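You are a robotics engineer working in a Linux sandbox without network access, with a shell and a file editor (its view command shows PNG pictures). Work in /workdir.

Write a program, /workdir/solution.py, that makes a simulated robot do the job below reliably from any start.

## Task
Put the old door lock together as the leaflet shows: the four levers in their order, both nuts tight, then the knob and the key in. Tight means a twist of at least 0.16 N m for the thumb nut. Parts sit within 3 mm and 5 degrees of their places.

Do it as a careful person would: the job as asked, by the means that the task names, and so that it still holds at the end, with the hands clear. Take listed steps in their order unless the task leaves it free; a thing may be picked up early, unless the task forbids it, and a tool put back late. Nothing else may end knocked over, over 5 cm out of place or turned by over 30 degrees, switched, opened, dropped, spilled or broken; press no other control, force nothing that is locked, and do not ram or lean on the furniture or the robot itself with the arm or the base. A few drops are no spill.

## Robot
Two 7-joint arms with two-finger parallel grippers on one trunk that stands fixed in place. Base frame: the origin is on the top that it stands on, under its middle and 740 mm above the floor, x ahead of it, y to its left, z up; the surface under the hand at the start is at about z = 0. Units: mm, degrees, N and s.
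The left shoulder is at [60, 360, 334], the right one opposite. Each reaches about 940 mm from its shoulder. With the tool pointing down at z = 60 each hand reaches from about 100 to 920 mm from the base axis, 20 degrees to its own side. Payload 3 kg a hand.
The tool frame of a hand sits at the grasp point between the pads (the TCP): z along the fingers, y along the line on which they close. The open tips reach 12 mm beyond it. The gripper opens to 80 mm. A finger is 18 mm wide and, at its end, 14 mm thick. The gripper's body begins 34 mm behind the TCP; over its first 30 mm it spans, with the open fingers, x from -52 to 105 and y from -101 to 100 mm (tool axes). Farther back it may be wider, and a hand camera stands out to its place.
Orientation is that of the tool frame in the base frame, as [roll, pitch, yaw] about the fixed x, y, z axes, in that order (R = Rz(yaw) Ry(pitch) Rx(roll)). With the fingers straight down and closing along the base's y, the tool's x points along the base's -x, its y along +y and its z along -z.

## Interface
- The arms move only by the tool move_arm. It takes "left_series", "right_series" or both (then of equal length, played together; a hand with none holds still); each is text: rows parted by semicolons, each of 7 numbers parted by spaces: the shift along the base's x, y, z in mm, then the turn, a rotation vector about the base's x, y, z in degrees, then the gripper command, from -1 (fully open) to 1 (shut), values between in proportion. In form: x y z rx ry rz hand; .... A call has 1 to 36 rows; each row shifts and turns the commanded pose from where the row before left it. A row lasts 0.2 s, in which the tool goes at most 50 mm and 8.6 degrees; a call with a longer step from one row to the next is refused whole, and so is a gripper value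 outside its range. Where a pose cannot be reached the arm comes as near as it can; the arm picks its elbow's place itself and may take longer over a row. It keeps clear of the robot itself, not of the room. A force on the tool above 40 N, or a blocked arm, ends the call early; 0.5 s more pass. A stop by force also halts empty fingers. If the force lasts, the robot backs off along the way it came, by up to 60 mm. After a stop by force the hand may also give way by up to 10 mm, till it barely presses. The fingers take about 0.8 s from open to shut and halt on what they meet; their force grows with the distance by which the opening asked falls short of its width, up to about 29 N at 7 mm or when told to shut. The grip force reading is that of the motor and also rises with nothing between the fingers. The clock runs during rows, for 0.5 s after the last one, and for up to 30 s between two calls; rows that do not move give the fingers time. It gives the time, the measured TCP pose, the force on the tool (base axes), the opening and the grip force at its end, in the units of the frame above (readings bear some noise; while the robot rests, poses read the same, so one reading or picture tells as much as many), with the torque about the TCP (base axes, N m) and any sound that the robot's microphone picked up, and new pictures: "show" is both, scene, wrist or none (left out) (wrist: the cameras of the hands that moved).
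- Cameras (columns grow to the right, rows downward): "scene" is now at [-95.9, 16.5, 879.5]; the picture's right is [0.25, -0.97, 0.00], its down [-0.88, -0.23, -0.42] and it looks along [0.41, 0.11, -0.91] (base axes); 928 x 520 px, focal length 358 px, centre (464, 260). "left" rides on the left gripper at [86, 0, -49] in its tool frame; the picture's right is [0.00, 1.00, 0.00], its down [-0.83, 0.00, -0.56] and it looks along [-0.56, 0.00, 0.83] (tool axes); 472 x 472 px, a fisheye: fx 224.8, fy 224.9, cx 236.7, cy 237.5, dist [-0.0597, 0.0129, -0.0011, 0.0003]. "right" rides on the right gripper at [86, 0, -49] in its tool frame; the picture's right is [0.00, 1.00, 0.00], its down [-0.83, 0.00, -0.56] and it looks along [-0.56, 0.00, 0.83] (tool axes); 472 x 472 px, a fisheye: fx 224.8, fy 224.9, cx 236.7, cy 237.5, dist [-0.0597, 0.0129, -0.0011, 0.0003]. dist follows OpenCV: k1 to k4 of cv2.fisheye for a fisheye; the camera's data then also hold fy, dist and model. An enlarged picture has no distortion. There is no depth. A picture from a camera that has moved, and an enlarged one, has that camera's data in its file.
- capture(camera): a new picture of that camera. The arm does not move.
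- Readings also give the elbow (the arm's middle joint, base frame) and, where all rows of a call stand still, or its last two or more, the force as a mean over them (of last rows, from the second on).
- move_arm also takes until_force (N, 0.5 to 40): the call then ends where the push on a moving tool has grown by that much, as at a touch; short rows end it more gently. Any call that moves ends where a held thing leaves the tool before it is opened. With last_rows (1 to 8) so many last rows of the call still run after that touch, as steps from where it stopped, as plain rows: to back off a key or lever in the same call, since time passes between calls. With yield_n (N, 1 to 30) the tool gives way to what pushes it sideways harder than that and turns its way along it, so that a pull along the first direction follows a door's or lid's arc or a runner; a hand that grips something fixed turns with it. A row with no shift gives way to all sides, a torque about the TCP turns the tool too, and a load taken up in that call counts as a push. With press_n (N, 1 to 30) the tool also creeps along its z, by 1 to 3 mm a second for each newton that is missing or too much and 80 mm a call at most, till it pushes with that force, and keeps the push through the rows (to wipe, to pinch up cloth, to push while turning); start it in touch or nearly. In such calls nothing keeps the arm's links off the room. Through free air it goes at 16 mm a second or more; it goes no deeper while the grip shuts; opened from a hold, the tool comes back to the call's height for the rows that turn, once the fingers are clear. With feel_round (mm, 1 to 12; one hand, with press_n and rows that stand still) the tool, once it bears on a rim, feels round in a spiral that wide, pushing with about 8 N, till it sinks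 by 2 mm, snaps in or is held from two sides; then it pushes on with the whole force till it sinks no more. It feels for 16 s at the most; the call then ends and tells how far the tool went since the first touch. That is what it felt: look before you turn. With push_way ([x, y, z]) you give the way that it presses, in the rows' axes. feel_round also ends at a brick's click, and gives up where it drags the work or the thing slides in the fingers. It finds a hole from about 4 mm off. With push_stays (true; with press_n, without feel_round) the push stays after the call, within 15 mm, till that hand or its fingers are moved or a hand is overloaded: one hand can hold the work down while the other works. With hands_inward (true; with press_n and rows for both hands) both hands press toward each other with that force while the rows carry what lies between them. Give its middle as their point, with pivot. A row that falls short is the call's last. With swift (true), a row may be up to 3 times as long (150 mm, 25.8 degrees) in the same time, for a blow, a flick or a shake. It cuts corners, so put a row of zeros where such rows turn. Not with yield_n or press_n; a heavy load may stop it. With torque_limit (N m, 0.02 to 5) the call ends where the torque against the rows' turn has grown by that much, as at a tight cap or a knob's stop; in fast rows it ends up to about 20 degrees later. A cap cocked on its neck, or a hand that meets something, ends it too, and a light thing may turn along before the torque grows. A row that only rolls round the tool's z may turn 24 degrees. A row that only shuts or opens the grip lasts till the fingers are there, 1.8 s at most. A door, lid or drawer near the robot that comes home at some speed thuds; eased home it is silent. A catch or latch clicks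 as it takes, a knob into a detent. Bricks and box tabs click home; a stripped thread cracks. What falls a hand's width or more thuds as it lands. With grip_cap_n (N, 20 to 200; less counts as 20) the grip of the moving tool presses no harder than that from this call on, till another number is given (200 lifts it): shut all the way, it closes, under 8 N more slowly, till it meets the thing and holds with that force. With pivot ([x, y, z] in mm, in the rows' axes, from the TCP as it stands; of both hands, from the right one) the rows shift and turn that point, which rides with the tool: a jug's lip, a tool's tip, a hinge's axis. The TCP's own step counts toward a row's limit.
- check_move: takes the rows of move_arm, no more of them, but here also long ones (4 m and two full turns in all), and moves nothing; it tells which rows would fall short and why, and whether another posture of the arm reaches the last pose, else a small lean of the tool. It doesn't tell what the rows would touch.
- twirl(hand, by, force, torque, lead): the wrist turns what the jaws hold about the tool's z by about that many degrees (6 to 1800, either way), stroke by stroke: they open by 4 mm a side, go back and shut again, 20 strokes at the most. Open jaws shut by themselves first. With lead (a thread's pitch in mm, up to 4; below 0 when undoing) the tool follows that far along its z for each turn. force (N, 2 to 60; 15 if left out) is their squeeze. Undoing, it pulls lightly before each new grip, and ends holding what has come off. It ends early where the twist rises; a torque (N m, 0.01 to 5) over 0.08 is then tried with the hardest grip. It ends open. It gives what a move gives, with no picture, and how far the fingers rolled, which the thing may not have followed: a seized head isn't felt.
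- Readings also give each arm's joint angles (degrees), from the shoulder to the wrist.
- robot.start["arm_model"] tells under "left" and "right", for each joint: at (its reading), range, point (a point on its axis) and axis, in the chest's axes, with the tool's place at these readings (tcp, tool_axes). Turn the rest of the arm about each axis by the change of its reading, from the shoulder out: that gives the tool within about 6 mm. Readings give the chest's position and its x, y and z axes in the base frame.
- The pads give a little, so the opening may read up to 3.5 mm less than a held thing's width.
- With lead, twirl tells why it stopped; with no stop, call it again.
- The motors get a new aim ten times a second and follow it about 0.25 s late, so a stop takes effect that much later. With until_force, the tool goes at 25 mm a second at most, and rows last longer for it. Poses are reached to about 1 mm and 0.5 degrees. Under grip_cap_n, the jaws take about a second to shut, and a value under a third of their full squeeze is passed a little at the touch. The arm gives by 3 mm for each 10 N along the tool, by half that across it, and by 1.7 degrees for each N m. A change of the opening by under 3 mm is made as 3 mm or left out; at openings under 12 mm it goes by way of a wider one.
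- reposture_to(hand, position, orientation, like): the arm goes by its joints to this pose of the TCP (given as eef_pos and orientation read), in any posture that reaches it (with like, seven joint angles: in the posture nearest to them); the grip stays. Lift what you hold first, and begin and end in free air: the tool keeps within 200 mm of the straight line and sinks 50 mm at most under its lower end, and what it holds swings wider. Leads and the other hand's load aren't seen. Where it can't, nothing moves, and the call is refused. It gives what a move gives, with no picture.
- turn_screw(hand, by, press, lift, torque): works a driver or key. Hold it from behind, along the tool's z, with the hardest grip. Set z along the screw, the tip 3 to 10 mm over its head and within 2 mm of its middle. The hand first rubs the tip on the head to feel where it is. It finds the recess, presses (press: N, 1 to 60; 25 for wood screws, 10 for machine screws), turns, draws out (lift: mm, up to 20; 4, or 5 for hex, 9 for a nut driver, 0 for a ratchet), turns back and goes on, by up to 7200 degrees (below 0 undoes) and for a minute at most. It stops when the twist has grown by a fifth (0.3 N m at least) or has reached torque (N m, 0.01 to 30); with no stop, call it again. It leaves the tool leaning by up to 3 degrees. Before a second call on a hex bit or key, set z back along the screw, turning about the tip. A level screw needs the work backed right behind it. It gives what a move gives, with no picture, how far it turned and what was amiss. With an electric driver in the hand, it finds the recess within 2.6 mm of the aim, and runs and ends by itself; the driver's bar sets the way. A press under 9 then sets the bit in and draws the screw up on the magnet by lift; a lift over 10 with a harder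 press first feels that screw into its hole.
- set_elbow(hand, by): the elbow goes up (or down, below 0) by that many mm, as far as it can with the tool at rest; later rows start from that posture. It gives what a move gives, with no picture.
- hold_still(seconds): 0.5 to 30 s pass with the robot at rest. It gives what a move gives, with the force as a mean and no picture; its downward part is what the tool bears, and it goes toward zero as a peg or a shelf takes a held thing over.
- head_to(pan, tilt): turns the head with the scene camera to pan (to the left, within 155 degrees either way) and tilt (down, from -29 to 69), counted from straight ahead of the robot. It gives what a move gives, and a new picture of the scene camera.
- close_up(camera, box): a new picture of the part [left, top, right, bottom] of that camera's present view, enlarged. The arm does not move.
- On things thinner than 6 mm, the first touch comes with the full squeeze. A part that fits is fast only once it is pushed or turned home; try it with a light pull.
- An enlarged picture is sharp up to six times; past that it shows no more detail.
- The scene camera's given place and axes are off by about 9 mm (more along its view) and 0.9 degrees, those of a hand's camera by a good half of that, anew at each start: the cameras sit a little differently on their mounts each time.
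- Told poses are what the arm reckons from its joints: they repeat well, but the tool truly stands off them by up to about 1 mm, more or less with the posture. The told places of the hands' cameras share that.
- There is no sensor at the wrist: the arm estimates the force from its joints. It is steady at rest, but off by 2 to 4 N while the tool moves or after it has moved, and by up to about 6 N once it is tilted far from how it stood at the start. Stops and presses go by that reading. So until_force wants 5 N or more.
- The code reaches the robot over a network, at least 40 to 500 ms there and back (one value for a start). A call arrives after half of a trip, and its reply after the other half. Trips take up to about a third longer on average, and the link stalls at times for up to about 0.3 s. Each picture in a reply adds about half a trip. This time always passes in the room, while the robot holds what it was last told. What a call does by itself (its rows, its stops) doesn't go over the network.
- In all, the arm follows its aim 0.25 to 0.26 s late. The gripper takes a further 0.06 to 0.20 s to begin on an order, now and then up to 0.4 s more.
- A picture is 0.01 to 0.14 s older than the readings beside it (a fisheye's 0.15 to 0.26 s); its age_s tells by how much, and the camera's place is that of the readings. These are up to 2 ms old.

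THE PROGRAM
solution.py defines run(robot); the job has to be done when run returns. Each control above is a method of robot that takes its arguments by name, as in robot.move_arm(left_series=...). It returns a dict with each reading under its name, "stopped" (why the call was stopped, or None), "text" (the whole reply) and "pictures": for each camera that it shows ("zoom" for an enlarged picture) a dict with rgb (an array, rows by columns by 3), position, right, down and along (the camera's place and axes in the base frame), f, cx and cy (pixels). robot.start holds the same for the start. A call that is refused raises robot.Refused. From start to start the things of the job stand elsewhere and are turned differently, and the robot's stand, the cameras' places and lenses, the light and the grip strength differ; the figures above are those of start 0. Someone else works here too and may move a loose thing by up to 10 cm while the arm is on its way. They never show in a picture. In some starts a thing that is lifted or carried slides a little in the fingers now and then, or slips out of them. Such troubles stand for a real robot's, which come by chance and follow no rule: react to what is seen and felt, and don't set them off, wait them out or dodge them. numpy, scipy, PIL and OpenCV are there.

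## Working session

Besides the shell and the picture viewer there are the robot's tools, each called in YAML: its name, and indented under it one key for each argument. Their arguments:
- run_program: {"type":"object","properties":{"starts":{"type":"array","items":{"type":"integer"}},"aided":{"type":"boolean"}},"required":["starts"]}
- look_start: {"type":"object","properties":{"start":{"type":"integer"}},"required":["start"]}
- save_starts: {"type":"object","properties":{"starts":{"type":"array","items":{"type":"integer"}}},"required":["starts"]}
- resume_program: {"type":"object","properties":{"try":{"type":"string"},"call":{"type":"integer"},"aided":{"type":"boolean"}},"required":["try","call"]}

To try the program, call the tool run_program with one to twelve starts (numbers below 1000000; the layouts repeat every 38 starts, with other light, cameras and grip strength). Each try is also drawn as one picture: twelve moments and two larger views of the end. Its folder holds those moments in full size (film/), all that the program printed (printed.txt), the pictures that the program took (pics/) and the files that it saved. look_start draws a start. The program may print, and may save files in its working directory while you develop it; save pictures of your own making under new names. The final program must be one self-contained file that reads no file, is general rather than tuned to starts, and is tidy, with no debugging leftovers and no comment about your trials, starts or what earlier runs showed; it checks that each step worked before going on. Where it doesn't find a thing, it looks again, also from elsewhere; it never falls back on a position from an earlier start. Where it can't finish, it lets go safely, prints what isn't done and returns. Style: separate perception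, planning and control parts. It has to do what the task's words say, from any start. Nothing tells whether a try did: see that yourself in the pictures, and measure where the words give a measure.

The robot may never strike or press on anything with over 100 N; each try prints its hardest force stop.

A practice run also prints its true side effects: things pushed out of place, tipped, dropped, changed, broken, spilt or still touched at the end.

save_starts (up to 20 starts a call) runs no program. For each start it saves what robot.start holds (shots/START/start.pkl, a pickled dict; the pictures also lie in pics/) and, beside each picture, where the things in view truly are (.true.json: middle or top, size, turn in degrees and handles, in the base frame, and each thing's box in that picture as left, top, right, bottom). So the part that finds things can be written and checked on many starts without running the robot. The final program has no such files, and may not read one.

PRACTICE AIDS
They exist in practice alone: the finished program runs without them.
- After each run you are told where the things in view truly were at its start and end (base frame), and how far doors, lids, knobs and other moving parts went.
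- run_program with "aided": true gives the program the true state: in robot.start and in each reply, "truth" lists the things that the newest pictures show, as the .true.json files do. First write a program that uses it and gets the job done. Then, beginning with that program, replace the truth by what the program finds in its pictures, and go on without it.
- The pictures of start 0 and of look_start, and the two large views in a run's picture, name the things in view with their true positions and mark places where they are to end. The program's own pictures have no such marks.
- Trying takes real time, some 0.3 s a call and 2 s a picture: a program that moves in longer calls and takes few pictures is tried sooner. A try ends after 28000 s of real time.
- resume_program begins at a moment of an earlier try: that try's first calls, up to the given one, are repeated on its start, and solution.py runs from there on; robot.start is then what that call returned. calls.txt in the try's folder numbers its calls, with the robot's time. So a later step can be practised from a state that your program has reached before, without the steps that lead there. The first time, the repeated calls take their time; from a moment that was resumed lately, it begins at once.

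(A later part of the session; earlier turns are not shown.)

```bash
cd /workdir; cat src/e_plan.py
```

```text
# ---------------------------------------------------------------------------------------------
# Planning
# ---------------------------------------------------------------------------------------------

class Arm:
    """An arm's joints: where they bring the tool, and which angles bring it to a pose."""
    BALL_RADII = np.array([85, 75, 75, 75, 72, 72, 60, 62, 80, 58])
    LEEWAY = np.array([12, 12, 12, 6, 12, 12, 15])

    def __init__(self, model, chest):
        self.zero = np.array(model['at'], float)
        self.low, self.high = (np.array(model['range'], float) + [3, -3]).T
        self.points = carry(chest, np.array(model['point'], float))
        self.axes = unit(np.array(model['axis'], float)) @ chest[:3, :3].T
        self.tool = chest @ posed(model['tcp'], model['tool_axes'])
        self.shoulder = self.points[1]

    def chain(self, postures):
        """For each posture: the tool's pose, a point on each joint's axis, and the axes."""
        angles = np.radians(np.atleast_2d(postures) - self.zero)[..., None, None]
        turn, offset = np.eye(3), np.zeros((len(angles), 3))
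        points, axes = [], []
        for joint, (point, axis) in enumerate(zip(self.points, self.axes)):
            points.append(turn @ point + offset)
            axes.append(turn @ axis + 0 * offset)
            cross = np.cross(np.eye(3), axis)
            turn = turn @ (np.eye(3) + np.sin(angles[:, joint]) * cross
                           + (1 - np.cos(angles[:, joint])) * (cross @ cross))
            offset = points[-1] - turn @ point
        moved = np.tile(np.eye(4), (len(angles), 1, 1))
        moved[:, :3, :3], moved[:, :3, 3] = turn, offset
        return moved @ self.tool, np.stack(points, 1), np.stack(axes, 1)

    def balls(self, postures):
        """The middles of balls that cover the arm from the elbow to the gripper."""
        tools, points, axes = self.chain(postures)
        elbow, wrist = points[:, 3], points[:, 4]
        forearm = [elbow + share * (wrist - elbow) for share in (0, 0.25, 0.5, 0.75)]
        sides = [wrist + 45 * axes[:, 5], wrist - 45 * axes[:, 5]]
        return np.stack(forearm + sides + [carry(tools, -back * Z) for back in (255, 207, 150, 105)], 1)

    def solve(self, goals, postures, rounds=30):
        """Postures near the given ones that reach the goals, and which of them do."""
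        postures = np.clip(np.broadcast_to(postures, (len(goals), 7)), self.low, self.high)
        misses, active = np.full(len(goals), np.inf), np.arange(len(goals))
        for _ in range(rounds):
            if not len(active):
                break
            tools, points, axes = self.chain(postures[active])
            turns = Rotation.from_matrix(goals[active, :3, :3] @ tools[:, :3, :3].transpose(0, 2, 1)).as_rotvec()
            errors = np.hstack([(goals[active, :3, 3] - tools[:, :3, 3]) / 300, turns])
            misses[active] = 300 * norm(errors)
            rates = np.concatenate([np.cross(axes, tools[:, None, :3, 3] - points) / 300, axes], 2)
            wanted = (rates @ errors[..., None])[..., 0]
            free = np.where(wanted > 0, postures[active] < self.high, postures[active] > self.low)
            rates *= np.where(free, 1, 0.1)[..., None]
            weights = np.linalg.solve(rates.transpose(0, 2, 1) @ rates + 1e-3 * np.eye(6), errors[..., None])
            steps = np.degrees(rates @ weights)[..., 0]
            steps *= 25 / np.maximum(np.abs(steps).max(1, keepdims=True), 25)
            postures[active] = np.clip(postures[active] + steps, self.low, self.high)
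            active = active[misses[active] > 0.1]
        return postures, misses < 0.5

    def first_guess(self, goals, swivel):
        """Rough elbow-up postures for the goals, with the elbow swung aside by an angle."""
        wrists = carry(goals, -207 * Z) - self.shoulder
        far = np.clip((norm(wrists[:, :2]) - 300) / 450, 0, 1)[:, None]
        postures = (1 - far) * [0, -12, 0, 160, 0, 25, 0] + far * [0, 55, 0, 70, 0, 55, 0]
        postures[:, 0] = np.sign(self.axes[0, 2]) * np.degrees(np.arctan2(wrists[:, 1], wrists[:, 0])) - swivel
        postures[:, 2] = swivel
        tools, _, axes = self.chain(postures)
        relative = inverse(tools) @ goals
        twist = np.degrees(np.arctan2(relative[:, 1, 0] - relative[:, 0, 1], relative[:, 0, 0] + relative[:, 1, 1]))
        middle = (self.low[6] + self.high[6]) / 2
        postures[:, 6] = (twist * np.sign(np.sum(axes[:, 6] * tools[:, :3, 2], 1)) - middle + 180) % 360 - 180 + middle
        return postures

    def strain(self, postures):
        """How awkward postures are: near the joints' ends, twisted, or with the wrist straight."""
        leeway = np.minimum(postures - self.low, self.high - postures)
        return (soft_step(leeway, self.LEEWAY, 0).sum(1) * 1.5 + soft_step(postures[:, 5], 16, 4) * 1.5
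                + soft_step(postures[:, 3], 55, 20) * 2 + (np.abs(postures[:, 2]) + np.abs(postures[:, 4])) / 100)


class Room:
    """What one arm has to keep clear of: the table and what surrounds it, some things and the other arm."""

    def __init__(self, table, things, other_arm):
        self.points = np.concatenate([carry(thing.pose, thing.shape.cloud) for thing in things])
        self.tree = cKDTree(self.points)
        self.table, self.other_arm = table, other_arm

    def bounds(self, points):
        """How far points stay off the wall behind the table, and off whatever may stand beside the table."""
        (_, wall, right, left), (x, y, z) = self.table, np.moveaxis(points, -1, 0)
        return np.minimum(wall - x, np.maximum(np.minimum(y - right, left - y) + 250, z - 300))

    def margin(self, points, radii=0.0):
        """How far points, or balls, stay off everything; the least along the last axis."""
        middles, sizes = self.other_arm
        free = np.minimum(self.tree.query(points, distance_upper_bound=np.max(radii) + 40)[0], points[..., 2])
        free = np.minimum(free, self.bounds(points))
        for middle, size in zip(middles, sizes):
            free = np.minimum(free, norm(points - middle) - size)
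        return (free - radii).min(-1)

    def gripper_margin(self, tools, openings, stroke):
        margins = np.zeros(len(tools))
        for some in np.array_split(np.arange(len(tools)), len(tools) // 24 + 1) if len(tools) else ():
            middle = tools[some, :3, 3].mean(0)
            distances = norm(self.points - middle) - norm(tools[some, :3, 3] - middle).max()
            lowest = carry(tools[some], lattice((-52, 107), (-101, 101), (-34,)))[..., 2].min()
            near = (distances < 55 + openings[some].max() / 2) | ((distances < 190) & (self.points[:, 2] > lowest - 10))
            margins[some] = gripper_clearance(tools[some], openings[some], self.points[near], stroke)
        return margins


# A hand holding a thing: the tool's pose in the thing's frame, the thing's pose, and the hold before.
Hold = namedtuple('Hold', 'hand grip width cost pose posture before', defaults=(None, None, None))
# Where a held thing goes next: to its 'seat', to the 'table' or into the other 'hand' (which takes it by `then`).
Plan = namedtuple('Plan', 'where hold then', defaults=(None,))
# A push with the shut fingers: the tool's pose and posture where it begins, and the shift that it makes.
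Push = namedtuple('Push', 'hand tool posture way cost')

STANDOFF, OVERHANG, STEEPEST = 65.0, 5.0, 62.0
TABLE_SPARE, SEAT_SPARE = 4.0, 1.8
# The robot keeps a gripper this far from the axes of its arms' feet, from this height up.
FOOT_KEEP_OUT, FOOT_LEVEL = 109.0, 22.0
GRIPPER_OUTLINE = np.concatenate([GRIPPER_BULK, across_gripper(lattice((-9, 9), (FINGER_TIP, -8)), 54, 5)])


def other_hand(hand):
    return HANDS[1 - HANDS.index(hand)]


def is_shallow(thing, hold):
    """Whether only the very tips of the fingers would hold the thing."""
    points = carry(inverse(hold.grip), thing.shape.cloud)
    return gripper_height(thing.pose @ hold.grip, hold.width) > carry(thing.pose @ hold.grip, points[
        np.abs(points[:, 0]) < 9])[:, 2].max() - 2.6


def tips(most):
    """Turns about a thing's x and y axes by up to an angle, the smallest first."""
    return [0 * Z] + [side * angle * axis for angle in range(15, most + 1, 15) for axis in (Y, X) for side in (1, -1)]


def set_over(thing, poses, tip):
    """The poses from which a thing is let down to lie in these poses, if it is tipped about its own axes."""
    tipped = poses @ spin(tip)
    lowest = carry(tipped, thing.shape.corners)[..., 2].min(-1)
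    tipped[:, :3, 3] += carry(poses, thing.shape.middle) - carry(tipped, thing.shape.middle)
    tipped[:, 2, 3] = poses[:, 2, 3] - lowest + OVERHANG
    return tipped


def cheapest(holds, count):
    return sorted(holds, key=lambda hold: hold.cost)[:count]


def unlike(holds):
    """Of holds with the same hand and grip, the cheapest."""
    return list({(hold.hand, hold.grip.tobytes()): hold for hold in cheapest(holds, len(holds))[::-1]}.values())


class Planner:
    def __init__(self, body, scene):
        self.body, self.scene, self.arms = body, scene, body.arms
        self.parks = {hand: self.station(hand, 300, 560, 570) for hand in HANDS}
        self.failures = {hand: [] for hand in HANDS}

    @contextlib.contextmanager
    def attempt(self, hand, tool):
        """Makes a tool pose, and those like it, less welcome if something goes wrong there."""
        try:
            yield
        except Trouble:
            self.failures[hand].append(tool)
            raise

    def station(self, hand, x, aside, z):
        """A tool pose and posture high over the table, from which the camera looks down at it."""
        arm, side = self.arms[hand], np.sign(self.arms[hand].shoulder[1])
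        tool = yaw(np.clip(side * (aside - 360) / 12, -15, 15)) @ pitch(198)
        tool[:3, 3] = [x, side * aside, z] - tool[:3, :3] @ self.body.cameras[hand].mount[:3, 3]
        return tool, arm.solve(tool[None], arm.first_guess(tool[None], 0))[0][0]

    def room(self, hand, *without, parked=None):
        """The room of one arm, without some things. The other arm counts as parked unless it holds something."""
        other = other_hand(hand)
        parked = other not in self.body.loads if parked is None else parked
        posture = self.parks[other][1] if parked else self.body.posture(other)
        gripper = carry(self.arms[other].chain(posture)[0][0], [(0, -60, -70), (0, 60, -70), (70, 0, -65), (0, 0, -15)])
        balls = (np.concatenate([self.arms[other].balls(posture)[0], gripper]), [*Arm.BALL_RADII, 50, 50, 42, 30])
        return Room(self.scene.table, self.scene.others(*without), balls)

    def stances(self, hand, tools, room, shifts=()):
        """For each tool pose a posture that is clear of the room and can shift the tool so; and its cost."""
        arm = self.arms[hand]
        postures, costs = np.zeros((len(tools), 7)), np.full(len(tools), np.inf)
        within = norm(carry(tools, -207 * Z) - arm.shoulder) < 810
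        for swivel in (0, 40, -40, 80, -80):
            open_ = np.flatnonzero(within & (costs > 2.5))
            if not len(open_):
                break
            found, reached = arm.solve(tools[open_], arm.first_guess(tools[open_], swivel))
            open_, found = open_[reached], found[reached]
            cost = self._stance_costs(arm, found, room)
            for by in shifts:
                goals = tools[open_]
                goals[:, :3, 3] += np.broadcast_to(by, (len(tools), 3))[open_]
                shifted, reached = arm.solve(goals, found)
                reached &= np.abs(shifted - found).max(1, initial=0) < 35
                cost = np.where(reached, np.maximum(cost, self._stance_costs(arm, shifted, room)), np.inf)
            better = cost < costs[open_]
            postures[open_[better]], costs[open_[better]] = found[better], cost[better]
        for tool in self.failures[hand]:
            costs += 6 * ((norm(tools[:, :3, 3] - tool[:3, 3]) < 90) & (turn_between(tools, tool) < 25))
        return postures, costs + 5 * soft_step(tools[:, 1, 3] * np.sign(arm.shoulder[1]), -120, -400)

    def _stance_costs(self, arm, postures, room):
        if not len(postures):
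            return np.zeros(0)
        margins = room.margin(arm.balls(postures), Arm.BALL_RADII)
        outline = carry(arm.chain(postures)[0], GRIPPER_OUTLINE)
        margins = np.minimum.reduce([margins, room.bounds(outline).min(1) - 10, self.foot_margin(outline)])
        return np.where(margins > 0, arm.strain(postures) + 2 * soft_step(margins, 30, 0), np.inf)

    def foot_margin(self, points):
        """How far points stay out of the space that the robot keeps round the feet of its arms."""
        x, y, z = np.moveaxis(points, -1, 0)
        return np.min([np.where((z > FOOT_LEVEL) & (z < top), np.hypot(x - x0, y - y0), np.inf).min(-1)
                       for x0, y0, top in (arm.shoulder for arm in self.arms.values())], 0) - FOOT_KEEP_OUT

    def holds(self, thing, poses, offers, spare, keep=400, least=0.4, slant=STEEPEST, lift=STANDOFF, without=()):
        """For each pose of a thing, the offered holds that are possible there and can lift it, the cheapest first."""
        results = [[] for _ in poses]
        for hand in HANDS:
            mine = [offer for offer in offers if offer.hand == hand]
            if not mine or not len(poses):
                continue
            room = self.room(hand, thing, *without, parked=True)
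            tools = poses[:, None] @ np.array([offer.grip for offer in mine])
            openings = np.array([offer.width + 2 * spare for offer in mine])
            slants = 180 - lean(tools)
            costs = np.array([offer.cost for offer in mine]) + slants / 15
            costs[(slants > slant) | (gripper_height(tools, openings) < least - 0.1)] = np.inf
            costs[np.argsort(np.argsort(costs, 1), 1) >= keep] = np.inf
            where, which = np.nonzero(np.isfinite(costs))
            margins = room.gripper_margin(tools[where, which], openings[which], spare + 1.5)
            where, which, margins = where[margins > least], which[margins > least], margins[margins > least]
            tools = tools[where, which]
            postures, strains = self.stances(hand, tools, room, (lift * Z, -STANDOFF * tools[:, :3, 2]))
            costs = costs[where, which] + strains + soft_step(margins, 4, 0) + self._blindness(hand, tools, room)
            for k in np.flatnonzero(np.isfinite(costs)):
                offer = mine[which[k]]
                results[where[k]].append(Hold(hand, offer.grip, offer.width, costs[k], poses[where[k]],
                                              postures[k], offer))
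        return [cheapest(holds, keep) for holds in results]

    def _blindness(self, hand, tools, room):
        """A cost for tool poses from which something blocks the camera's sight of what is below the fingers."""
        eye = self.body.cameras[hand].mount[:3, 3]
        sight = carry(tools, eye + np.linspace(0.2, 0.7, 10)[:, None] * (45 * Z - eye))
< truncated lines 265-344 >
...p.min(), 0) + 1 - gripper_height(tools, 0)
            tools = tools[carry(tools, FINGER_TIP * Z)[:, 2] < min(up.max() + 1.5, up.min() + 10)]
            tools, stroke = tools[gripper_clearance(tools, np.zeros(len(tools)), points) > 2.5], way + 10 * unit(way)
            for share in np.linspace(0, 1, 8):
                tools = tools[room.gripper_margin(shift(*share * stroke) @ tools, np.zeros(len(tools)), 0) > 0.5]
            postures, costs = self.stances(hand, tools, room, (-STANDOFF * tools[:, :3, 2], stroke / 2, stroke))
            costs += (180 - lean(tools)) / 20 + abs(aside) / 12 + np.abs(tools[:, :3, 1] @ unit(way))
            yield from (Push(hand, tools[k], postures[k], stroke, costs[k]) for k in np.flatnonzero(np.isfinite(costs)))

    def way_up(self, hand, height):
        """The shift that lifts a hand by a height: straight up if it can, or else back along its fingers."""
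        tool, held = self.body.tool(hand), self.body.loads.get(hand, (None,))[0]
        ways = np.array([(1 - share) * height * Z - share * STANDOFF * tool[:3, 2] for share in (0, 0.5, 1)])
        tools = np.array([shift(*way) @ tool for way in ways])
        postures, reached = self.arms[hand].solve(tools, self.body.posture(hand))
        clear = reached & np.isfinite(self._stance_costs(self.arms[hand], postures, self.room(hand, held)))
        return ways[clear.argmax()]

    def table_poses(self, thing, rests, count=5):
        """Poses on a few free places of the table."""
        taken = np.concatenate([carry(other.pose, other.shape.cloud) for other in self.scene.others(thing)]
                               + [self.scene.cluttered])
        places = lattice(np.arange(150, 600, 20), np.arange(-560, 561, 20))
        low, high = np.reshape(self.scene.table, (2, 2)).T
        places = places[np.minimum(places - low, high - places).min(1) > thing.shape.radius + 70]
        free = cKDTree(taken[taken[:, 2] < 150, :2]).query(places)[0] - thing.shape.radius
        costs = np.where(free < 10, np.inf, norm((places - [400, 0]) * [1, 0.7]) / 100 + 4 * soft_step(free, 70, 10))
        poses = []
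        for _ in range(count):
            best = costs.argmin()
            if np.isfinite(costs[best]):
                poses += [shift(*places[best]) @ yaw(angle) @ shift(*-carry(rest, thing.shape.middle)[:2]) @ rest
                          for rest in rests for angle in range(0, 360, 30)]
            costs[norm(places - places[best]) < 110] = np.inf
        return np.reshape(poses, (-1, 4, 4))

    def plan(self, thing, takes, seats=None, slant=50, least=0.4):
        """Where to bring a thing that is taken by one of the holds: to one of its seats if that can be
        done at once, otherwise to where it can be gripped anew. With no seats it is only laid aside."""
        kind, fitting = thing.kind, []
        if seats is not None:
            direct = sum(self.holds(thing, seats, takes, SEAT_SPARE, 60, least, slant), [])
            if direct:
                return Plan('seat', cheapest(direct, 1)[0])
            fitting = sum(self.holds(thing, seats, self.offers(thing), SEAT_SPARE, 60, slant=slant), [])
            if not fitting and not self.body.loads:
                raise Trouble(f'there is no room for a hand at the place of the {thing.name}')
        usual = self.table_poses(thing, kind.lies[:1])
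        plan = self.stopover(thing, usual, takes, fitting, least, kind.sway)
        if fitting and not plan:
            useful = usual[::5][[bool(ups) for ups in self.holds(thing, usual[::5], fitting, TABLE_SPARE, 5)]]
            onward = [hold._replace(cost=hold.cost + 4 + abs(tip).sum() / 5) for tip in tips(kind.sway)
                      for holds in self.holds(thing, set_over(thing, useful, tip), self.offers(thing), TABLE_SPARE, 80)
                      for hold in holds]
            wanted = unlike(fitting + onward)
            others = self.table_poses(thing, kind.lies[1:], 2)
            plan = (self.stopover(thing, others, takes, wanted, least, 15) or self.handover(thing, takes, wanted, least)
                    or self.stopover(thing, others, takes, wanted, least, 30))
        return (plan or self.stopover(thing, self.table_poses(thing, kind.lies, 3), takes, [], least)
                or self.anyhow(thing, takes, least))

    def anyhow(self, thing, takes, least):
        """A way to put a thing on the table just as it hangs in the fingers, to topple from there."""
        for take in cheapest(takes, 8):
            hanging = pitch(180) @ inverse(take.grip)
            height = OVERHANG + max(-carry(hanging, thing.shape.corners)[:, 2].min(), FINGER_TIP)
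            poses = self.table_poses(thing, [shift(z=height) @ hanging], 3)
            downs = sum(self.holds(thing, poses, [take], TABLE_SPARE, 5, least), [])
            if downs:
                return Plan('table', cheapest(downs, 1)[0])
        raise Trouble(f'there is no way to bring the {thing.name} anywhere')

    def stopover(self, thing, poses, takes, wanted, least, sway=0):
        """The best of some poses on the table to lay a thing in, and to take it up by a wanted hold, if any."""
        for tip in tips(sway):
            downs = self.holds(thing, set_over(thing, poses, tip), takes, TABLE_SPARE, 5, least)
            possible, downs = [bool(down) for down in downs], [down for down in downs if down]
            ups = self.holds(thing, poses[possible], wanted, TABLE_SPARE, 5) if wanted else downs
            both = [(down[0].cost + up[0].cost, down[0]) for down, up in zip(downs, ups) if up]
            if both:
                return Plan('table', min(both, key=lambda pair: pair[0])[1])
        return None

    def handover(self, thing, takes, wanted, least):
        """A pose in the air at which the other hand can take the thing over by a wanted hold."""
        pairs = sorted(((give, take) for give in cheapest(takes, 60) for take in wanted if give.hand != take.hand),
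                       key=lambda pair: pair[0].cost + pair[1].cost)
        apart = (pair for pair in pairs if self._gap_between(*pair) > 9 + 3 * least)
        poses = np.tile(shift(340, 0, 300), (300, 1, 1))
        poses[:, :3, :3] = Rotation.random(len(poses), random_state=0).as_matrix()
        poses = poses @ shift(*-thing.shape.middle)
        for pair in itertools.islice(apart, 8):
            stances = []
            for hold in pair:
                tools, side = poses @ hold.grip, np.sign(self.arms[hold.hand].shoulder[1])
                postures, costs = self.stances(hold.hand, tools, self.room(hold.hand, thing, parked=True),
                                               [-STANDOFF * tools[:, :3, 2]])
                stances.append((postures, costs + 2 * (1 + side * tools[:, 1, 2])))
            costs = stances[0][1] + stances[1][1]
            for k in np.argsort(costs)[:min(np.isfinite(costs).sum(), 20)]:
                give, take = (hold._replace(pose=poses[k], posture=postures[k], before=hold)
                              for hold, (postures, _) in zip(pair, stances))
                if self._can_part(give, take) and self._can_part(take, give):
                    return Plan('hand', give, take)
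        return None

    def _can_part(self, leaving, staying):
        """Whether one arm stays clear of the other between a hold and its parking place."""
        way = np.linspace(leaving.posture, self.parks[leaving.hand][1], 24)
        gaps = norm(self.arms[leaving.hand].balls(way)[:, :, None] - self.arms[staying.hand].balls(staying.posture)[0])
        return (gaps - Arm.BALL_RADII[:, None] - Arm.BALL_RADII).min() > 18

    @staticmethod
    def _gap_between(first, second):
        """How far the grippers of two holds on one thing stay apart."""
        return min(gripper_clearance(one.grip, one.width + 3 * TABLE_SPARE,
                                     carry(two.grip, gripper_points(round(two.width + 3 * TABLE_SPARE))))
                   for one, two in ((first, second), (second, first)))

    def viewpoint(self, target, distance, earlier, slant, hands=HANDS, turned=False, along=None):
        """A hand, tool pose and posture whose camera sees a point from another side than the earlier views;
        if asked, with the hand turned otherwise, too, or looking about along a line."""
        best = None
        for hand in hands:
            mount, room = self.body.cameras[hand].mount, self.room(hand)
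            tools = np.array([yaw(turn) @ pitch(180 + tilt) for turn in range(0, 360, 30)
                              for tilt in (58, 46, 34, 17, 0, -15) for _ in range(3)])
            aims = np.array([roll(up)[:3, 2] for up in (0, 17, 34)] * (len(tools) // 3))
            sights = np.einsum('nij,nj->ni', (tools @ mount)[:, :3, :3], aims)
            tools[:, :3, 3] = target - distance * sights - tools[:, :3, :3] @ mount[:3, 3]
            rays = target - np.linspace(70, distance - 20, 14)[:, None] * sights[:, None]
            swept = carry(tools, gripper_points(FULL_OPENING))
            usable = (room.margin(rays) > 12) & (room.margin(swept) > 25) & (swept[..., 2].min(1) > self.scene.ceiling)
            tools, sights, aims = tools[usable], sights[usable], aims[usable]
            postures, costs = self.stances(hand, tools, room)
            costs += np.abs(np.degrees(np.arccos(np.clip(-sights[:, 2], -1, 1))) - slant) / 15 + 3 * (1 - aims[:, 2])
            costs += norm((postures - self.body.posture(hand)) * [1, 1, 1, 1, 1, 1, 0.5]) / 80
            if along is not None:
                costs += np.where(np.abs(sights @ along) > 0.5, 6 * (1 - np.abs(sights @ along)), np.inf)
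            for view in earlier:
                costs += 6 * soft_step(norm(sights - unit(target - view.eye)), 0.6, 0)
                if turned and view.camera.hand == hand:
                    costs += 8 * soft_step(turn_between(tools, view.tool), 90, 0)
            if len(costs) and np.isfinite(costs.min()) and (best is None or costs.min() < best[0]):
                best = costs.min(), hand, tools[costs.argmin()], postures[costs.argmin()]
        if best is None:
            raise NoWay('no camera can be brought to look there')
        return best[1:]

    def _leeway(self, hand):
        """A function of postures: how far the hand with its load and the arm stay off everything, and how high."""
        held, grip = self.body.loads.get(hand, (None, None))
        arm, room = self.arms[hand], self.room(hand, held, parked=False)
        points = gripper_points(round(self.body.opening(hand)))
        if held:
            points = np.concatenate([points, carry(inverse(grip), thinned(held.shape.points, 80))])

        def leeway(postures):
            swept = carry(arm.chain(postures)[0], points)
            return np.column_stack([room.margin(swept), room.margin(arm.balls(postures), Arm.BALL_RADII),
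                                    swept[..., 2].min(1)])
        return leeway

    def room_below(self, hand):
        """How far a hand can go straight down before its load or its arm meets something."""
        depths = np.arange(0, 500, 4.0)
        postures, reached = self.arms[hand].solve(shift(z=-depths) @ self.body.tool(hand), self.body.posture(hand))
        return depths[np.argmin(reached & np.all(self._leeway(hand)(postures) > 4, 1))]

    def lookouts_past(self, hold):
        """Tool poses from which the camera sees past a wide thing in the hand to the place that it is brought to."""
        tool = hold.pose @ hold.grip
        ahead = unit(tool[:3, 0] * [1, 1, 0])
        edge = carry(inverse(hold.grip), self.body.loads[hold.hand][0].shape.corners)[:, 0].max()
        tools = np.array([shift(*(up * Z - (edge + more) * ahead)) @ tool
                          for more, up in ((5, 100), (-10, 140), (-40, 170))])
        postures, reached = self.arms[hold.hand].solve(tools, hold.posture)
        return tools[reached & np.all(self._leeway(hold.hand)(postures)[:, :2] > [12, 2], 1)]

    def route(self, hand, goal):
        """Postures that lead an arm, and what it holds, clear of everything to the goal posture."""
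        arm, leeway, start = self.arms[hand], self._leeway(hand), self.body.posture(hand)
        ends, at_ends = arm.chain([start, goal])[0], leeway([start, goal])
        if np.any(at_ends[1] < [2, -2, 0]):
            raise NoWay(f'the {hand} arm would not be clear of everything there')

        def is_clear(first, second):
            """Only near the two ends may the way be as tight as it is at them."""
            postures = np.linspace(first, second, int(np.abs(second - first).max() / 1.5) + 2)[1:]
            tools = arm.chain(postures)[0][:, None]
            away = norm(tools[..., :3, 3] - ends[:, :3, 3]) + turn_between(tools, ends)
            needed = (at_ends - [2, 2, 6] + away[..., None] * [0.08, 0.04, 0.15]).min(1)
            return np.all(leeway(postures) >= np.minimum(needed, [25, 15, self.scene.ceiling]))

        stops = [start, goal, *self._stops(arm, start, goal)]
        queue, done = [(0.0, [0])], set()
        while queue:
            length, path = heapq.heappop(queue)
            if path[-1] in done or (len(path) > 1 and not is_clear(stops[path[-2]], stops[path[-1]])):
                continue
            if path[-1] == 1:
                return [posture for a, b in zip(path, path[1:]) for posture in self._swings(arm, stops[a], stops[b])]
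            done.add(path[-1])
            for k in set(range(len(stops))) - done:
                heapq.heappush(queue, (length + 30 + norm(stops[k] - stops[path[-1]]), path + [k]))
        raise NoWay(f'the {hand} arm has no clear way')

    def _swings(self, arm, start, end):
        """Parts a move of the joints into swings in which the tool keeps near a straight line."""
        way = arm.chain(np.linspace(start, end, 9))[0][:, :3, 3]
        if (np.abs(end - start).max() < 120 and norm(way - np.linspace(way[0], way[-1], 9)).max() < 120
                and way[:, 2].min() > way[[0, -1], 2].min() - 30):
            return [end]
        return self._swings(arm, start, (start + end) / 2) + self._swings(arm, (start + end) / 2, end)

    @staticmethod
    def _stops(arm, start, goal):
        """Postures for a detour: above both ends, and drawn in and up at several bearings."""
        stops = []
        for end in (start, goal):
            tool = arm.chain(end)[0][0]
            ways = [50 * Z, 120 * Z, 220 * Z, (-90, 0, 60), (90, 0, 90), (0, 90, 70), (0, -90, 70), -90 * tool[:3, 2]]
            postures, reached = arm.solve(np.array([shift(*way) @ tool for way in ways]), end)
            stops += list(postures[reached])
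        for share, wrist in itertools.product((0, 0.5, 1), (start[6], goal[6])):
            bearing = (1 - share) * (start[0] + start[2]) + share * (goal[0] + goal[2])
            stops += [np.array([bearing, lean_, 0, bend, 0, 180 + lean_ - bend, wrist])
                      for lean_, bend in ((-15, 130), (-8, 150))]
        return stops
```

```bash
cd /workdir; cat off.py; sed -n 270,395p src/g_job.py; grep -n "STEPS" -B3 -A22 src/c_parts.py | head -80
```

```text
# offline job from a saved state: from off import *; job=offline('016',119)
from dv import *
exec(compile(source(),'sol','exec'))
def _f(a):
    if isinstance(a, np.ndarray) and a.shape == (4, 4):
        e = Rotation.from_matrix(a[:3, :3]).as_euler('xyz', degrees=True)
        return '<%.1f %.1f %.1f | %.1f %.1f %.1f>' % (*a[:3, 3], *e)
    if isinstance(a, (float, np.floating)): return '%.2f' % a
    return str(a)
def log(*a): print(*map(_f,a))
def mark(*a): pass
def watch(*a): pass
def rundir(run): return run if run.startswith('runs') else 'runs/'+run if os.path.isdir('runs/'+run) else sorted(glob.glob('runs/'+run+'*'))[0]
def apply(job,st):
    b,s=job.body,job.scene
    b.state={**b.state,**st['state']}
    for n,p in st['poses'].items():
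        if n in s.things: s[n].pose=p; s[n].inspected=st['inspected'][n]; s[n].fallen=n in st.get('fallen',())
    for h,c in st['corr'].items(): b.cameras[h].correction=c
    s.lock=[s[n] for n in st['lock']]; s.table=st['table']
    b.loads={h:(s[n],g) for h,(n,g) in st['loads'].items()}; b.commands=st['commands']; b.gaps=st['gaps']
    job.to_do=[t for t in STEPS if t.name in st['to_do']]
def offline(run,call=None,view=None):
    run=rundir(run)
    class R: start=pickle.load(open(run+'/start.pkl','rb'))
    job=Job(R); job.dir=run
    if call is not None: apply(job,pickle.load(open(sorted(glob.glob(run+'/state_%03d_*'%call))[0],'rb')))
    if view is not None: apply(job,pickle.load(open('%s/v/%03d.pkl'%(run,view),'rb'))['before'])
    return job
def view(job,k):
    d=pickle.load(open('%s/v/%03d.pkl'%(job.dir,k),'rb')); p=dict(d['pic']); p['rgb']=np.array(Image.open('%s/v/%03d.png'%(job.dir,k)).convert('RGB'))
    v=View(p,job.body.cameras[d['hand']],d['tool'],d['opening']); v.name='v%d %s'%(k,d['hand'][0]); v.d=d; return v
        thing.inspected, thing.fallen = False, True
        self.body.glide(hand, shift(*-5 * unit(push.way)) @ self.body.tool(hand))
        self.body.glide(hand, self.body.tool(hand) @ shift(z=-STANDOFF), 15)
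        self.body.set_opening(hand, 30)

    def lift(self, hand):
        thing = self.body.loads[hand][0]
        self.draw_back(hand, np.clip(self.scene.ceiling - thing.corners[:, 2].min(), 30, STANDOFF))
        self.lookout.regard(hand)

    def draw_back(self, hand, height):
        self.body.glide(hand, shift(*self.planner.way_up(hand, height)) @ self.body.tool(hand), 15)

    def hold(self, hand):
        """The hold that a hand has now."""
        return Hold(hand, self.body.loads[hand][1], self.body.opening(hand) + 1, 0.0)

    def release(self, hand, spare):
        thing = self.body.loads.pop(hand)[0]
        self.body.set_opening(hand, np.clip(self.body.opening(hand) + 1 + 2 * spare, 12, FULL_OPENING))
        return thing

    def hand_over(self, give, take):
        thing = self.body.loads[give.hand][0]
        self.lookout.travel(give.hand, give.pose @ give.grip, give.posture)
        self.lookout.regard(give.hand)
        self.take(thing, take, TABLE_SPARE)
        self.release(give.hand, 2 * TABLE_SPARE)
        self.body.glide(give.hand, self.body.tool(give.hand) @ shift(z=-STANDOFF), 15)
        self.lookout.park(give.hand)
        self.lookout.regard(take.hand)

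    def lay_down(self, hold):
        """Lays a held thing down; tells whether it did, or found the place taken or the thing held otherwise."""
        hand, thing = hold.hand, self.body.loads[hold.hand][0]
        self.lookout.travel(hand, shift(z=STANDOFF) @ hold.pose @ hold.grip, hold.posture)
        if not self.lookout.place_is_free(hand, thing, hold.pose):
            return False
        self.lookout.regard(hand)
        goal = shift(z=3) @ hold.pose @ self.body.loads[hand][1]
        if turn_between(goal, self.body.tool(hand)) > self.body.SMALL_TURN - 3:
            return False
        self.body.feel_to(hand, shift(z=max(-bulk_height(goal), 0)) @ goal)
        self.set_down(hand, np.clip(bulk_height(self.body.tool(hand)) + 1, 1, 11))
        return True

    def set_down(self, hand, depth):
        """Lowers a held thing till it touches something, lets go and draws back."""
        self.body.feel_to(hand, shift(z=-depth) @ self.body.tool(hand), 1.5, 5)
        log('set down', self.body.loads[hand][0].pose)  #dev
        self.release(hand, TABLE_SPARE).inspected = False
        self.body.rise(hand, STANDOFF)

    def recover(self):
        """Frees the hands after something went wrong: what they hold is laid down, and they draw back."""
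        for hand in HANDS:
            with contextlib.suppress(Trouble):
                if hand not in self.body.loads and self.body.commands[hand] == 1:
                    self.body.set_opening(hand, max(self.body.gaps.get(hand, 0) + 4, 12))
                if self.body.tool(hand)[2, 3] < 110:
                    self.draw_back(hand, min(120 - self.body.tool(hand)[2, 3], STANDOFF))
                elif len(self.body.loads) == 1 and hand not in self.body.loads:
                    self.body.glide(hand, self.body.tool(hand) @ shift(z=-30))
        for _, hand in itertools.product(range(3), HANDS):
            if hand in self.body.loads:
                    self.lay_down(self.planner.plan(self.body.loads[hand][0], [self.hold(hand)], least=-2).hold)

    def retire(self):
        """Leaves the hands empty and clear; what cannot be laid down is let go as low as there is room."""
        self.recover()
        for hand in list(self.body.loads):
            with contextlib.suppress(Trouble):
                self.set_down(hand, self.planner.room_below(hand) + 8)
        for hand in HANDS * 2:
            with contextlib.suppress(Trouble):
                self.lookout.park(hand)


# ---------------------------------------------------------------------------------------------
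# The job
# ---------------------------------------------------------------------------------------------

# A step of the leaflet. seat: the part's pose on its base; entry: how high over the seat it first meets the lock;
# drop: how high over the seat it is let go; home: under which height it can no longer rest on anything else;
# focus: its points that have to meet the lock, the main one first.
Step = namedtuple('Step', 'name base seat entry drop home focus')

STEPS = (
    Step('dead bolt', 'case', shift(-38, PIVOT[1], FLOOR), 18, 0, 4, [(38, 0, 0), (-40, 0, 0)]),
    *(Step(f'{material} lever', 'case', shift(-19, PIVOT[1], FLOOR + BOLT_PLATE + k * LEVER_PLATE),
           14.4 - k * LEVER_PLATE, max(5.8 - k * LEVER_PLATE, 3), max(9 - k * LEVER_PLATE, 4.8),
           [(19, 0, 0), (-20, 0, 0)])
      for k, (material, *_) in enumerate(LEVERS)),
    Step('follower', 'case', shift(*KNOB_WAY, FLOOR), 3.4, 0, 1.7, [(0, 0, 0), (0, 15, 10), (0, -15, 10)]),
    Step('latch', 'case', shift(-16.1, LATCH_WAY, FLOOR), 18, 0, 3, [(-20, 0, 0), (-60, 0, 0), (60, 0, 0)]),
    Step('cover', 'case', shift(z=RIM), STUD_TOP - RIM, 0, 1.6, [(0, 0, 0), *raised(np.array(STUDS), 0)]),
    *(Step(f'{which} nut', 'case', shift(*stud, COVER_TOP), STUD_TOP - COVER_TOP, 4.3, 7.3, [(0, 0, 0), (0, 0, 15)])
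      for which, stud in zip(('first', 'second'), STUDS)),
    Step('knob', 'follower', shift(z=5.5), 14.8, 0, 7, [(0, 0, 0), (0, 0, 20)]),
    Step('key', 'cover', shift(*KEY_WAY, FLOOR - RIM), 21, 1.8, 3.6, [(0, 0, 0), (-12, 0, 19), (0, 0, 66)]),
)


class Job:
    def __init__(self, robot):
        self.body = Body(robot)
        self.scene = Scene([arm.shoulder for arm in self.body.arms.values()])
        self.planner = Planner(self.body, self.scene)
        self.lookout = Lookout(self.body, self.scene, self.planner)
        self.handler = Handler(self.lookout)
        self.to_do = list(STEPS)
        watch(self)  #dev

    def run(self):
        try:
            self.lookout.explore()
            reopenings = 2
            while self.to_do:
                mark(self.to_do[0].name)  #dev
                if self.to_do[0].name.endswith(('nut', 'knob')) and reopenings and self.lookout.cover_is_propped():
                    reopenings -= 1
                    self.reopen()
                if self.to_do[0].name == 'cover':
                    self.review(('black lever', 'follower'))
                self.do(self.to_do[0])
```

```bash
cd /workdir; sed -n 262,346p src/e_plan.py; cat src/d2_scene.py
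```

```text
        """A cost for tool poses from which something blocks the camera's sight of what is below the fingers."""
        eye = self.body.cameras[hand].mount[:3, 3]
        sight = carry(tools, eye + np.linspace(0.2, 0.7, 10)[:, None] * (45 * Z - eye))
        return 2.0 * ((room.tree.query(sight, distance_upper_bound=6)[0] < 6) & (sight[..., 2] > 52)).any(-1)

    @staticmethod
    def offers(thing):
        return [Hold(hand, *grip) for hand in HANDS for grip in thing.kind.grips]

    def odd_offers(self, thing):
        """Unusual holds for a thing in a tight place, bred from random ones for keeping clear of all round it."""
        room, random, grips = self.room(HANDS[0], thing), np.random.default_rng(0), []
        count = 1500 // len(thing.kind.sites)
        for site in thing.kind.sites:
            choices, opening = random.random((40 * count, 5)), site.width + 2 * SEAT_SPARE
            for spread in (0.1, 0.05, 0.02, 0):
                tools, costs = odd_pinches(site, choices)
                placed = thing.pose @ tools
                margins = np.minimum(lean(placed) - 180 + STEEPEST, gripper_height(placed, opening) + 1)
                best = np.argsort(-np.minimum(margins, 1.5), kind='stable')[:6 * count]
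                margins = np.minimum.reduce([
                    margins[best], self.foot_margin(carry(placed[best], GRIPPER_OUTLINE)) - 1,
                    room.gripper_margin(placed[best], np.full(len(best), opening), SEAT_SPARE + 1.5) + 1])
                best = best[np.argsort(-np.minimum(margins, 1.5), kind='stable')[:count]]
                parents = choices[random.choice(best[:count // 4], 5 * count)]
                children = parents + spread * random.normal(size=parents.shape) * [0.5, 0.2, 2, 2, 2]
                choices = np.concatenate([choices[best], np.clip(children, 0, 1)])
            grips += [(tools[k], site.width, costs[k]) for k in best]
        return [Hold(hand, *grip) for grip in thing.kind.fitting(grips) for hand in HANDS]

    def takes(self, thing):
        """The holds by which a lying thing can be taken, and the room that they leave beside it."""
        for offering, lift in ((self.offers, STANDOFF), (self.odd_offers, 2)):
            offers = offering(thing)
            for spare in (TABLE_SPARE, SEAT_SPARE):
                holds = self.holds(thing, thing.pose[None], offers, spare, 4000, lift=lift)[0]
                if holds:
                    return holds[:400], spare
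        for least in () if self.blockers(thing) else (-0.6, -1.6, -2.6):
            holds = self.holds(thing, thing.pose[None], offers, SEAT_SPARE, 4000, least, lift=2)[0]
            if holds:
                return holds[:400], SEAT_SPARE
        return [], 0

    def blockers(self, thing):
        """The fewest loose things that would have to go for the fingers to get at a thing."""
        near = self.scene.neighbours(thing, 60)
        holds = self.holds(thing, thing.pose[None], self.offers(thing), SEAT_SPARE, without=near)[0]
        return min(([other for other in near if gripper_clearance(
            thing.pose @ hold.grip, hold.width + 2 * SEAT_SPARE, carry(other.pose, other.shape.cloud),
            SEAT_SPARE + 1.5) < 0.5] for hold in holds[:40]), key=len, default=[])

    def push(self, thing):
        """A push that brings a thing which cannot be gripped toward where it can."""
        points, room = carry(thing.pose, thinned(thing.shape.cloud, 300)), self.room(HANDS[0], thing)
        low, high = np.reshape(self.scene.table, (2, 2)).T
        pushes = []
        for angle in range(0, 360, 30):
            ways = np.outer(np.arange(0, 101, 10), yaw(angle)[:3, 0])
            crowded = np.sum(room.tree.query(points + ways[:, None])[0] < 5, 1)
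            ends = (thing.middle + ways)[:, :2]
            free = np.logical_and.accumulate(crowded <= crowded[0]) & (np.minimum(ends - low, high - ends).min(1) > 60)
            ways = ways[free][3::2]
            holds = self.holds(thing, shift(*ways.T) @ thing.pose, self.offers(thing), TABLE_SPARE, 30)
            costs = [norm(way) / 50 + 10 / max(len(some), 1e-3) for way, some in zip(ways, holds)]
            if min(costs, default=np.inf) < 15:
                pushes += [push._replace(cost=push.cost + min(costs)) for hand in HANDS
                           for push in self._pushes(hand, thing, ways[np.argmin(costs)])]
        if not pushes:
            raise Trouble(f'there is no way to grip the {thing.name}')
        return cheapest(pushes, 1)[0]

    def _pushes(self, hand, thing, way):
        """The possible pushes of a thing along a way, with the shut fingers behind its middle or nearer an end."""
        points, room = carry(thing.pose, thinned(thing.shape.cloud, 600)), self.room(hand, thing)
        frame = posed(thing.middle * [1, 1, 0], [unit(way), np.cross(Z, unit(way)), Z])
        along, across, up = carry(inverse(frame), points).T
        leans = [0 * Z] + [angle * yaw(bearing)[:3, 0] for angle in (15, 35) for bearing in range(0, 360, 45)]
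        turns = np.array([spin(lean_) @ yaw(turn) @ pitch(180) for lean_ in leans for turn in range(0, 360, 45)])
        for aside in np.array([0, 0.6, -0.6]) * np.ptp(across) / 2:
            behind = along[np.abs(across - aside) < 14].min(initial=0)
            tools = frame @ shift(behind - 21, aside) @ turns @ shift(z=-FINGER_TIP)
            tools[:, 2, 3] += max(up.min(), 0) + 1 - gripper_height(tools, 0)
            tools = tools[carry(tools, FINGER_TIP * Z)[:, 2] < min(up.max() + 1.5, up.min() + 10)]
            tools, stroke = tools[gripper_clearance(tools, np.zeros(len(tools)), points) > 2.5], way + 10 * unit(way)
SURE, SEEN, LIKELY = 0.7, 0.5, 0.35
# Till the table is seen, the hands keep to this rectangle (x0, x1, y0, y1).
NEAR_SPACE = (-100, 670, -400, 400)
# The levers in the leaflet's order: material, where the gate is cut, and where the lever belongs on the board.
LEVERS = (('brass', -20, -75), ('steel', -18, 25), ('copper', -16, -125), ('black', -14, -25))


def area_round(point, reach):
    return point[0] - reach, point[0] + reach, point[1] - reach, point[1] + reach


def best_of(found):
    return max(found, key=lambda item: item[0], default=(0.0, None))


class Scene:
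    """The things on the table, in the order in which they are looked for, and where they are."""

    def __init__(self, shoulders):
        nut = nut_kind()
        kinds = {'robot': trunk_kind(shoulders), 'leaflet': leaflet_kind(), 'case': case_kind(), 'jig': jig_kind(),
                 'cover': cover_kind(), 'knob': knob_kind(), 'dead bolt': dead_bolt_kind(), 'latch': latch_kind(),
                 **{f'{material} lever': lever_kind(material, gate) for material, gate, _ in LEVERS},
                 'board': board_kind(), 'follower': follower_kind(), 'first nut': nut, 'second nut': nut,
                 'key block': key_block_kind(), 'key': key_kind()}
        self.things = {name: Thing(name, kind) for name, kind in kinds.items()}
        self['robot'].pose = np.eye(4)
        self.lock = [self['case'], self['jig']]
        self.table = NEAR_SPACE
        self.cluttered = np.zeros((0, 3))

    def __getitem__(self, name):
        return self.things[name]

    def others(self, *without):
        return [thing for thing in self.things.values() if thing.pose is not None and thing not in without]

    def missing(self):
        return [thing for thing in self.things.values() if thing.pose is None]

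    @property
    def ceiling(self):
        """The height under which a hand may meet something that is not known."""
        return max([70] + [thing.shape.corners[:, 2].max() + 20 for thing in self.missing()])

    def put(self, thing, pose):
        """Notes where a thing is; all that belongs to the lock goes with any of its parts."""
        if thing in self.lock:
            for part in set(self.lock) - {thing}:
                part.pose = pose if part.pose is None else pose @ inverse(thing.pose) @ part.pose
        thing.pose = pose

    def end_table_behind_leaflet(self):
        """The leaflet stands at the back of the table, which bounds where the wall can be."""
        near, far, right, left = self.table
        self.table = near, np.clip(far, *self['leaflet'].pose[0, 3] + np.array([110, 235])), right, left

    def neighbours(self, thing, reach):
        """The loose things within reach of a thing, the nearest first."""
        tree = cKDTree(carry(thing.pose, thing.shape.cloud))
        gaps = {other: tree.query(carry(other.pose, thinned(other.shape.cloud, 400)))[0].min()
                for other in self.others(thing, *self.lock) if other.kind.loose}
        return sorted((other for other in gaps if gaps[other] < reach), key=gaps.get)

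    def burdens(self, thing):
        """The loose things that lie on a thing."""
        def over(upper, lower):
            above = carry(lower.pose, thinned(lower.shape.skin, 400))[:, None] + np.arange(3, 40, 2)[:, None] * Z
            return np.sum(upper.shape.distance(carry(inverse(upper.pose), above)).min(1) < 0)
        return [other for other in self.neighbours(thing, 25) if over(other, thing) > over(thing, other) + 1]

    def candidates(self, thing, views, area, any_way_up=False):
        """Poses that a thing may have according to the views, as (belief, pose): the usual ones first."""
        kind, others = thing.kind, self.others(thing, self['jig'] if thing is self['case'] else None)
        if thing is self['leaflet']:
            yield [find_leaflet(views[::max(len(views) // 4, 1)], area, others)]
            return
        low, high = np.reshape(self.table, (2, 2)).T
        area = tuple(np.clip(np.reshape(area, (2, 2)).T, low + 30, high - 30).T.ravel())
        if thing is self['board']:
            yield self.board_under_levers()
        if thing is self['key'] and self['key block'].pose is not None:
            steps = lattice(*[(-2, 0, 2)] * 3, [0], [0], (-10, 0, 10))
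            yield [best_fit(kind.shape, stand, views, others, stand, (2, 2, 2, 2, 2, 6), steps, 1.0)
                   for stand in self['key block'].pose @ np.array([yaw(0), yaw(180)]) @ KEY_IN_BLOCK]
        if thing is self['key'] and self['cover'] in self.lock:
            stand, leans = self['case'].pose @ shift(*KEY_WAY, FLOOR), range(-10, 11, 2)
            yield [best_fit(kind.shape, stand, views, others, stand @ shift(z=10), (2, 2, 2, 4, 4, 4),
                            lattice([0], [0], [0], leans, leans, [0]), 1.2)]
        yield search(kind, views, others, area, kind.rests[:1], 5)
        if len(kind.rests) > 1 or kind.leans:
            unusual = kind.rests[1:] + kind.leans
            yield [(0.93 * score, pose) for score, pose in search(kind, views, others, area, unusual, 6)]
        if any_way_up or thing.fallen:
            yield [(0.93 * score, pose) for score, pose in search_fallen(kind, views, others, area)]

    def board_under_levers(self):
        """The board stands out little from the table; the levers tell its poses, as (belief, pose)."""
        levers = [(self[f'{material} lever'].middle[:2], x) for material, _, x in LEVERS
                  if self[f'{material} lever'].pose is not None]
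        found = []
        for (first, x0), (second, x1) in itertools.combinations(levers, 2):
            along = unit((second - first) / (x1 - x0))
            misses = np.array([norm(first + (x - x0) * along - place) for place, x in levers])
            found.append((soft_step(misses, 8, 0).sum() / 5,
                          shift(*first - x0 * along) @ yaw(np.degrees(np.arctan2(along[1], along[0])))))
        return found

    def refine(self, thing, views):
        """Fits a thing to close views of it, trying all ways in which it can lie there; gives the belief."""
        shape, span = thing.shape, (-6, -3, 0, 3, 6)
        found = [best_fit(shape, thing.pose, views, self.others(thing), shift(*thing.middle), thing.kind.slack,
                          lattice(span, span, span, [0], [0], span), 1.2)]
        if thing.kind.loose:
            found += sum(self.candidates(thing, views, area_round(thing.middle, shape.radius + 20)), [])
        score = best_of(found)[0]
        log('refine', thing.name, score, best_of(found)[1], np.array(sorted(s for s, _ in found)[::-1][:6]))  #dev
        if score > SEEN:
            sunk = soft_step(carry(np.array([pose for _, pose in found]), shape.corners)[..., 2].min(1), -2, -6)
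            merits = np.array([rival for rival, _ in found]) - 0.25 * sunk
            pose = max((found[k][1] for k in np.flatnonzero(merits > merits.max() - 0.12)),
                       key=lambda pose: evidence(shape, pose, views, self.others(thing)))
            log('chosen', pose, evidence(shape, pose, views, self.others(thing)), evidence(shape, best_of(found)[1], views, self.others(thing))) if turn_between(pose, best_of(found)[1]) > 10 else None  #dev
            thing.pose = self.settled(thing, pose, views) if thing.kind.loose else pose
        return score

    def settled(self, thing, pose, views):
        """A pose that is nearly flat made quite flat, unless the views speak against it."""
        shape, others = thing.shape, self.others(thing)
        flat = thing.kind.rested(pose, 8)
        if flat is not pose:
            flat = fit(shape, flat, views, others, (3, 3, 0.02, 0.02, 0.02, 4), 2.0)
            log('flat?', belief(shape, flat, views, others), belief(shape, pose, views, others), flat)  #dev
            if belief(shape, flat, views, others) > belief(shape, pose, views, others) - 0.06:
                pose = flat
        return thing.kind.rested(pose)

    def track(self, thing, views, frame, slack, *rounds):
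        """Fits a thing near where it is thought to be, in rounds (spans in the frame's axes, blur) that
        look ever wider till it is clearly seen. Gives the pose, or None."""
        others, found = self.others(thing, self['jig'] if thing is self['case'] else None), []
        for spans, blur in rounds:
            steps = lattice(*[np.linspace(-span, span, 5) if span else [0] for span in spans])
            score, pose = best_fit(thing.shape, thing.pose, views, others, frame, slack, steps, blur)
            moved = norm(carry(pose, thing.shape.corners) - thing.corners).mean()
            found.append((score - 0.16 * soft_step(moved, 2, 10), pose))
            log('track', thing.name, found[-1][0], step_between(thing.pose @ shift(*thing.shape.middle), found[-1][1] @ shift(*thing.shape.middle)))  #dev
            if found[-1][0] > SURE:
                break
        score, pose = best_of(found)
        return pose if score > SEEN - 0.1 else None

    def lock_offset(self, views):
        """The move from where the lock is thought to be to where the views show it; none if they do not."""
        part = self['cover' if self['cover'] in self.lock else 'case']
        pose = self.track(part, views, shift(*part.middle), (2, 2, 1.2, 0.3, 0.3, 0.6),
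                          ((2, 2, 0, 0, 0, 0), 0.6), ((8, 8, 0, 0, 0, 3), 1.8))
        return np.eye(4) if pose is None else pose @ inverse(part.pose)

    @property
    def square_follower(self):
        """The follower's pose if it stands square in the middle of the cover's hole."""
        return self['cover'].pose @ shift(*KNOB_WAY, FLOOR - RIM)

    def follower_is_askew(self, views):
        """Notes from views from above how the follower is turned; tells whether its top is off the cover's hole."""
        square, span = self.square_follower, np.linspace(-5, 5, 11)
        top = square @ shift(*SOCKET.middle)
        score, pose = best_fit(SOCKET, square, views, [], top, (1, 1, 0.3, 2, 2, 5),
                               lattice(span, span, [0], [0], [0], range(-20, 21, 10)), 0.6)
        log('socket', score, inverse(square) @ pose)  #dev
        self['follower'].pose = square @ yaw(heading(inverse(square) @ pose) if score > LIKELY else 0)
        return score > LIKELY and norm(carry(pose, SOCKET.middle) - top[:3, 3]) > 2

    def right_way_round(self, thing, pose, views):
        """Looks for the small parts that tell how the key and the knob are turned: the bit and the spindle."""
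        if thing is self['key']:
            views = [view for view in views if abs(unit(view.eye - thing.middle) @ pose[:3, 1]) > 0.25]
            kept, turned = (evidence(KEY_BIT, pose @ yaw(angle), views, self.others(thing)) for angle in (0, 180))
            log('bit', kept, turned)  #dev
            return pose @ yaw(180) if turned > max(kept, 0) + 4 else pose
        if thing is self['knob']:
            head = Thing('head', Kind(Shape(thing.shape.solids[1:])))
            head.pose = pose
            for _, own in itertools.groupby(views, lambda view: view.camera):
                own = list(own)
                fits = [fit(SPINDLE, pose @ yaw(angle), own, [head], (2.5, 2.5, 2.5, 1, 1, 20), 1.0, pose)
                        for angle in range(-40, 50, 10)]
                score, fitted = best_of([(belief(SPINDLE, fitted, own, [head]), fitted) for fitted in fits])
                log('spindle', score, inverse(pose) @ fitted)  #dev
                if score > LIKELY + 0.04:
                    return pose @ yaw(heading(inverse(pose) @ fitted))
        return pose

    def calibrate(self, views, pad_views):
        """Corrects the cameras by views of the case from all sides and one each of its hand's shut pads."""
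        case, cameras = self['case'], [view.camera for view in pad_views]
        for reach, blur in ((18, 1.8), (5, 0.8), (2.5, 0.5)):
            span = np.linspace(-reach, reach, 11)
            steps = lattice(span, span, span[2::3], [0], [0], span[4:7] / 2)
            fits = [(view, *best_fit(case.shape, case.pose, [view], [], shift(*case.middle),
                                     (6, 6, 6, 1.5, 1.5, 2), steps, blur)) for view in views]
            sightings = [(view, pose) for view, score, pose in fits if score > LIKELY + 0.1]
            if any(sum(view.camera is camera for view, _ in sightings) < 3 for camera in cameras):
                raise Trouble('the case is not seen well enough to correct the cameras')
            level = shift(*case.pose[:2, 3], JIG_HEIGHT) @ yaw(heading(case.pose))
            pads = [find_pads(view) if reach < 10 else None for view in pad_views]
            self.put(case, calibrate(cameras, sightings, level, pads))
        log('cal', np.array([score for _, score, _ in fits]), case.pose, *[c.correction for c in cameras])  #dev
```

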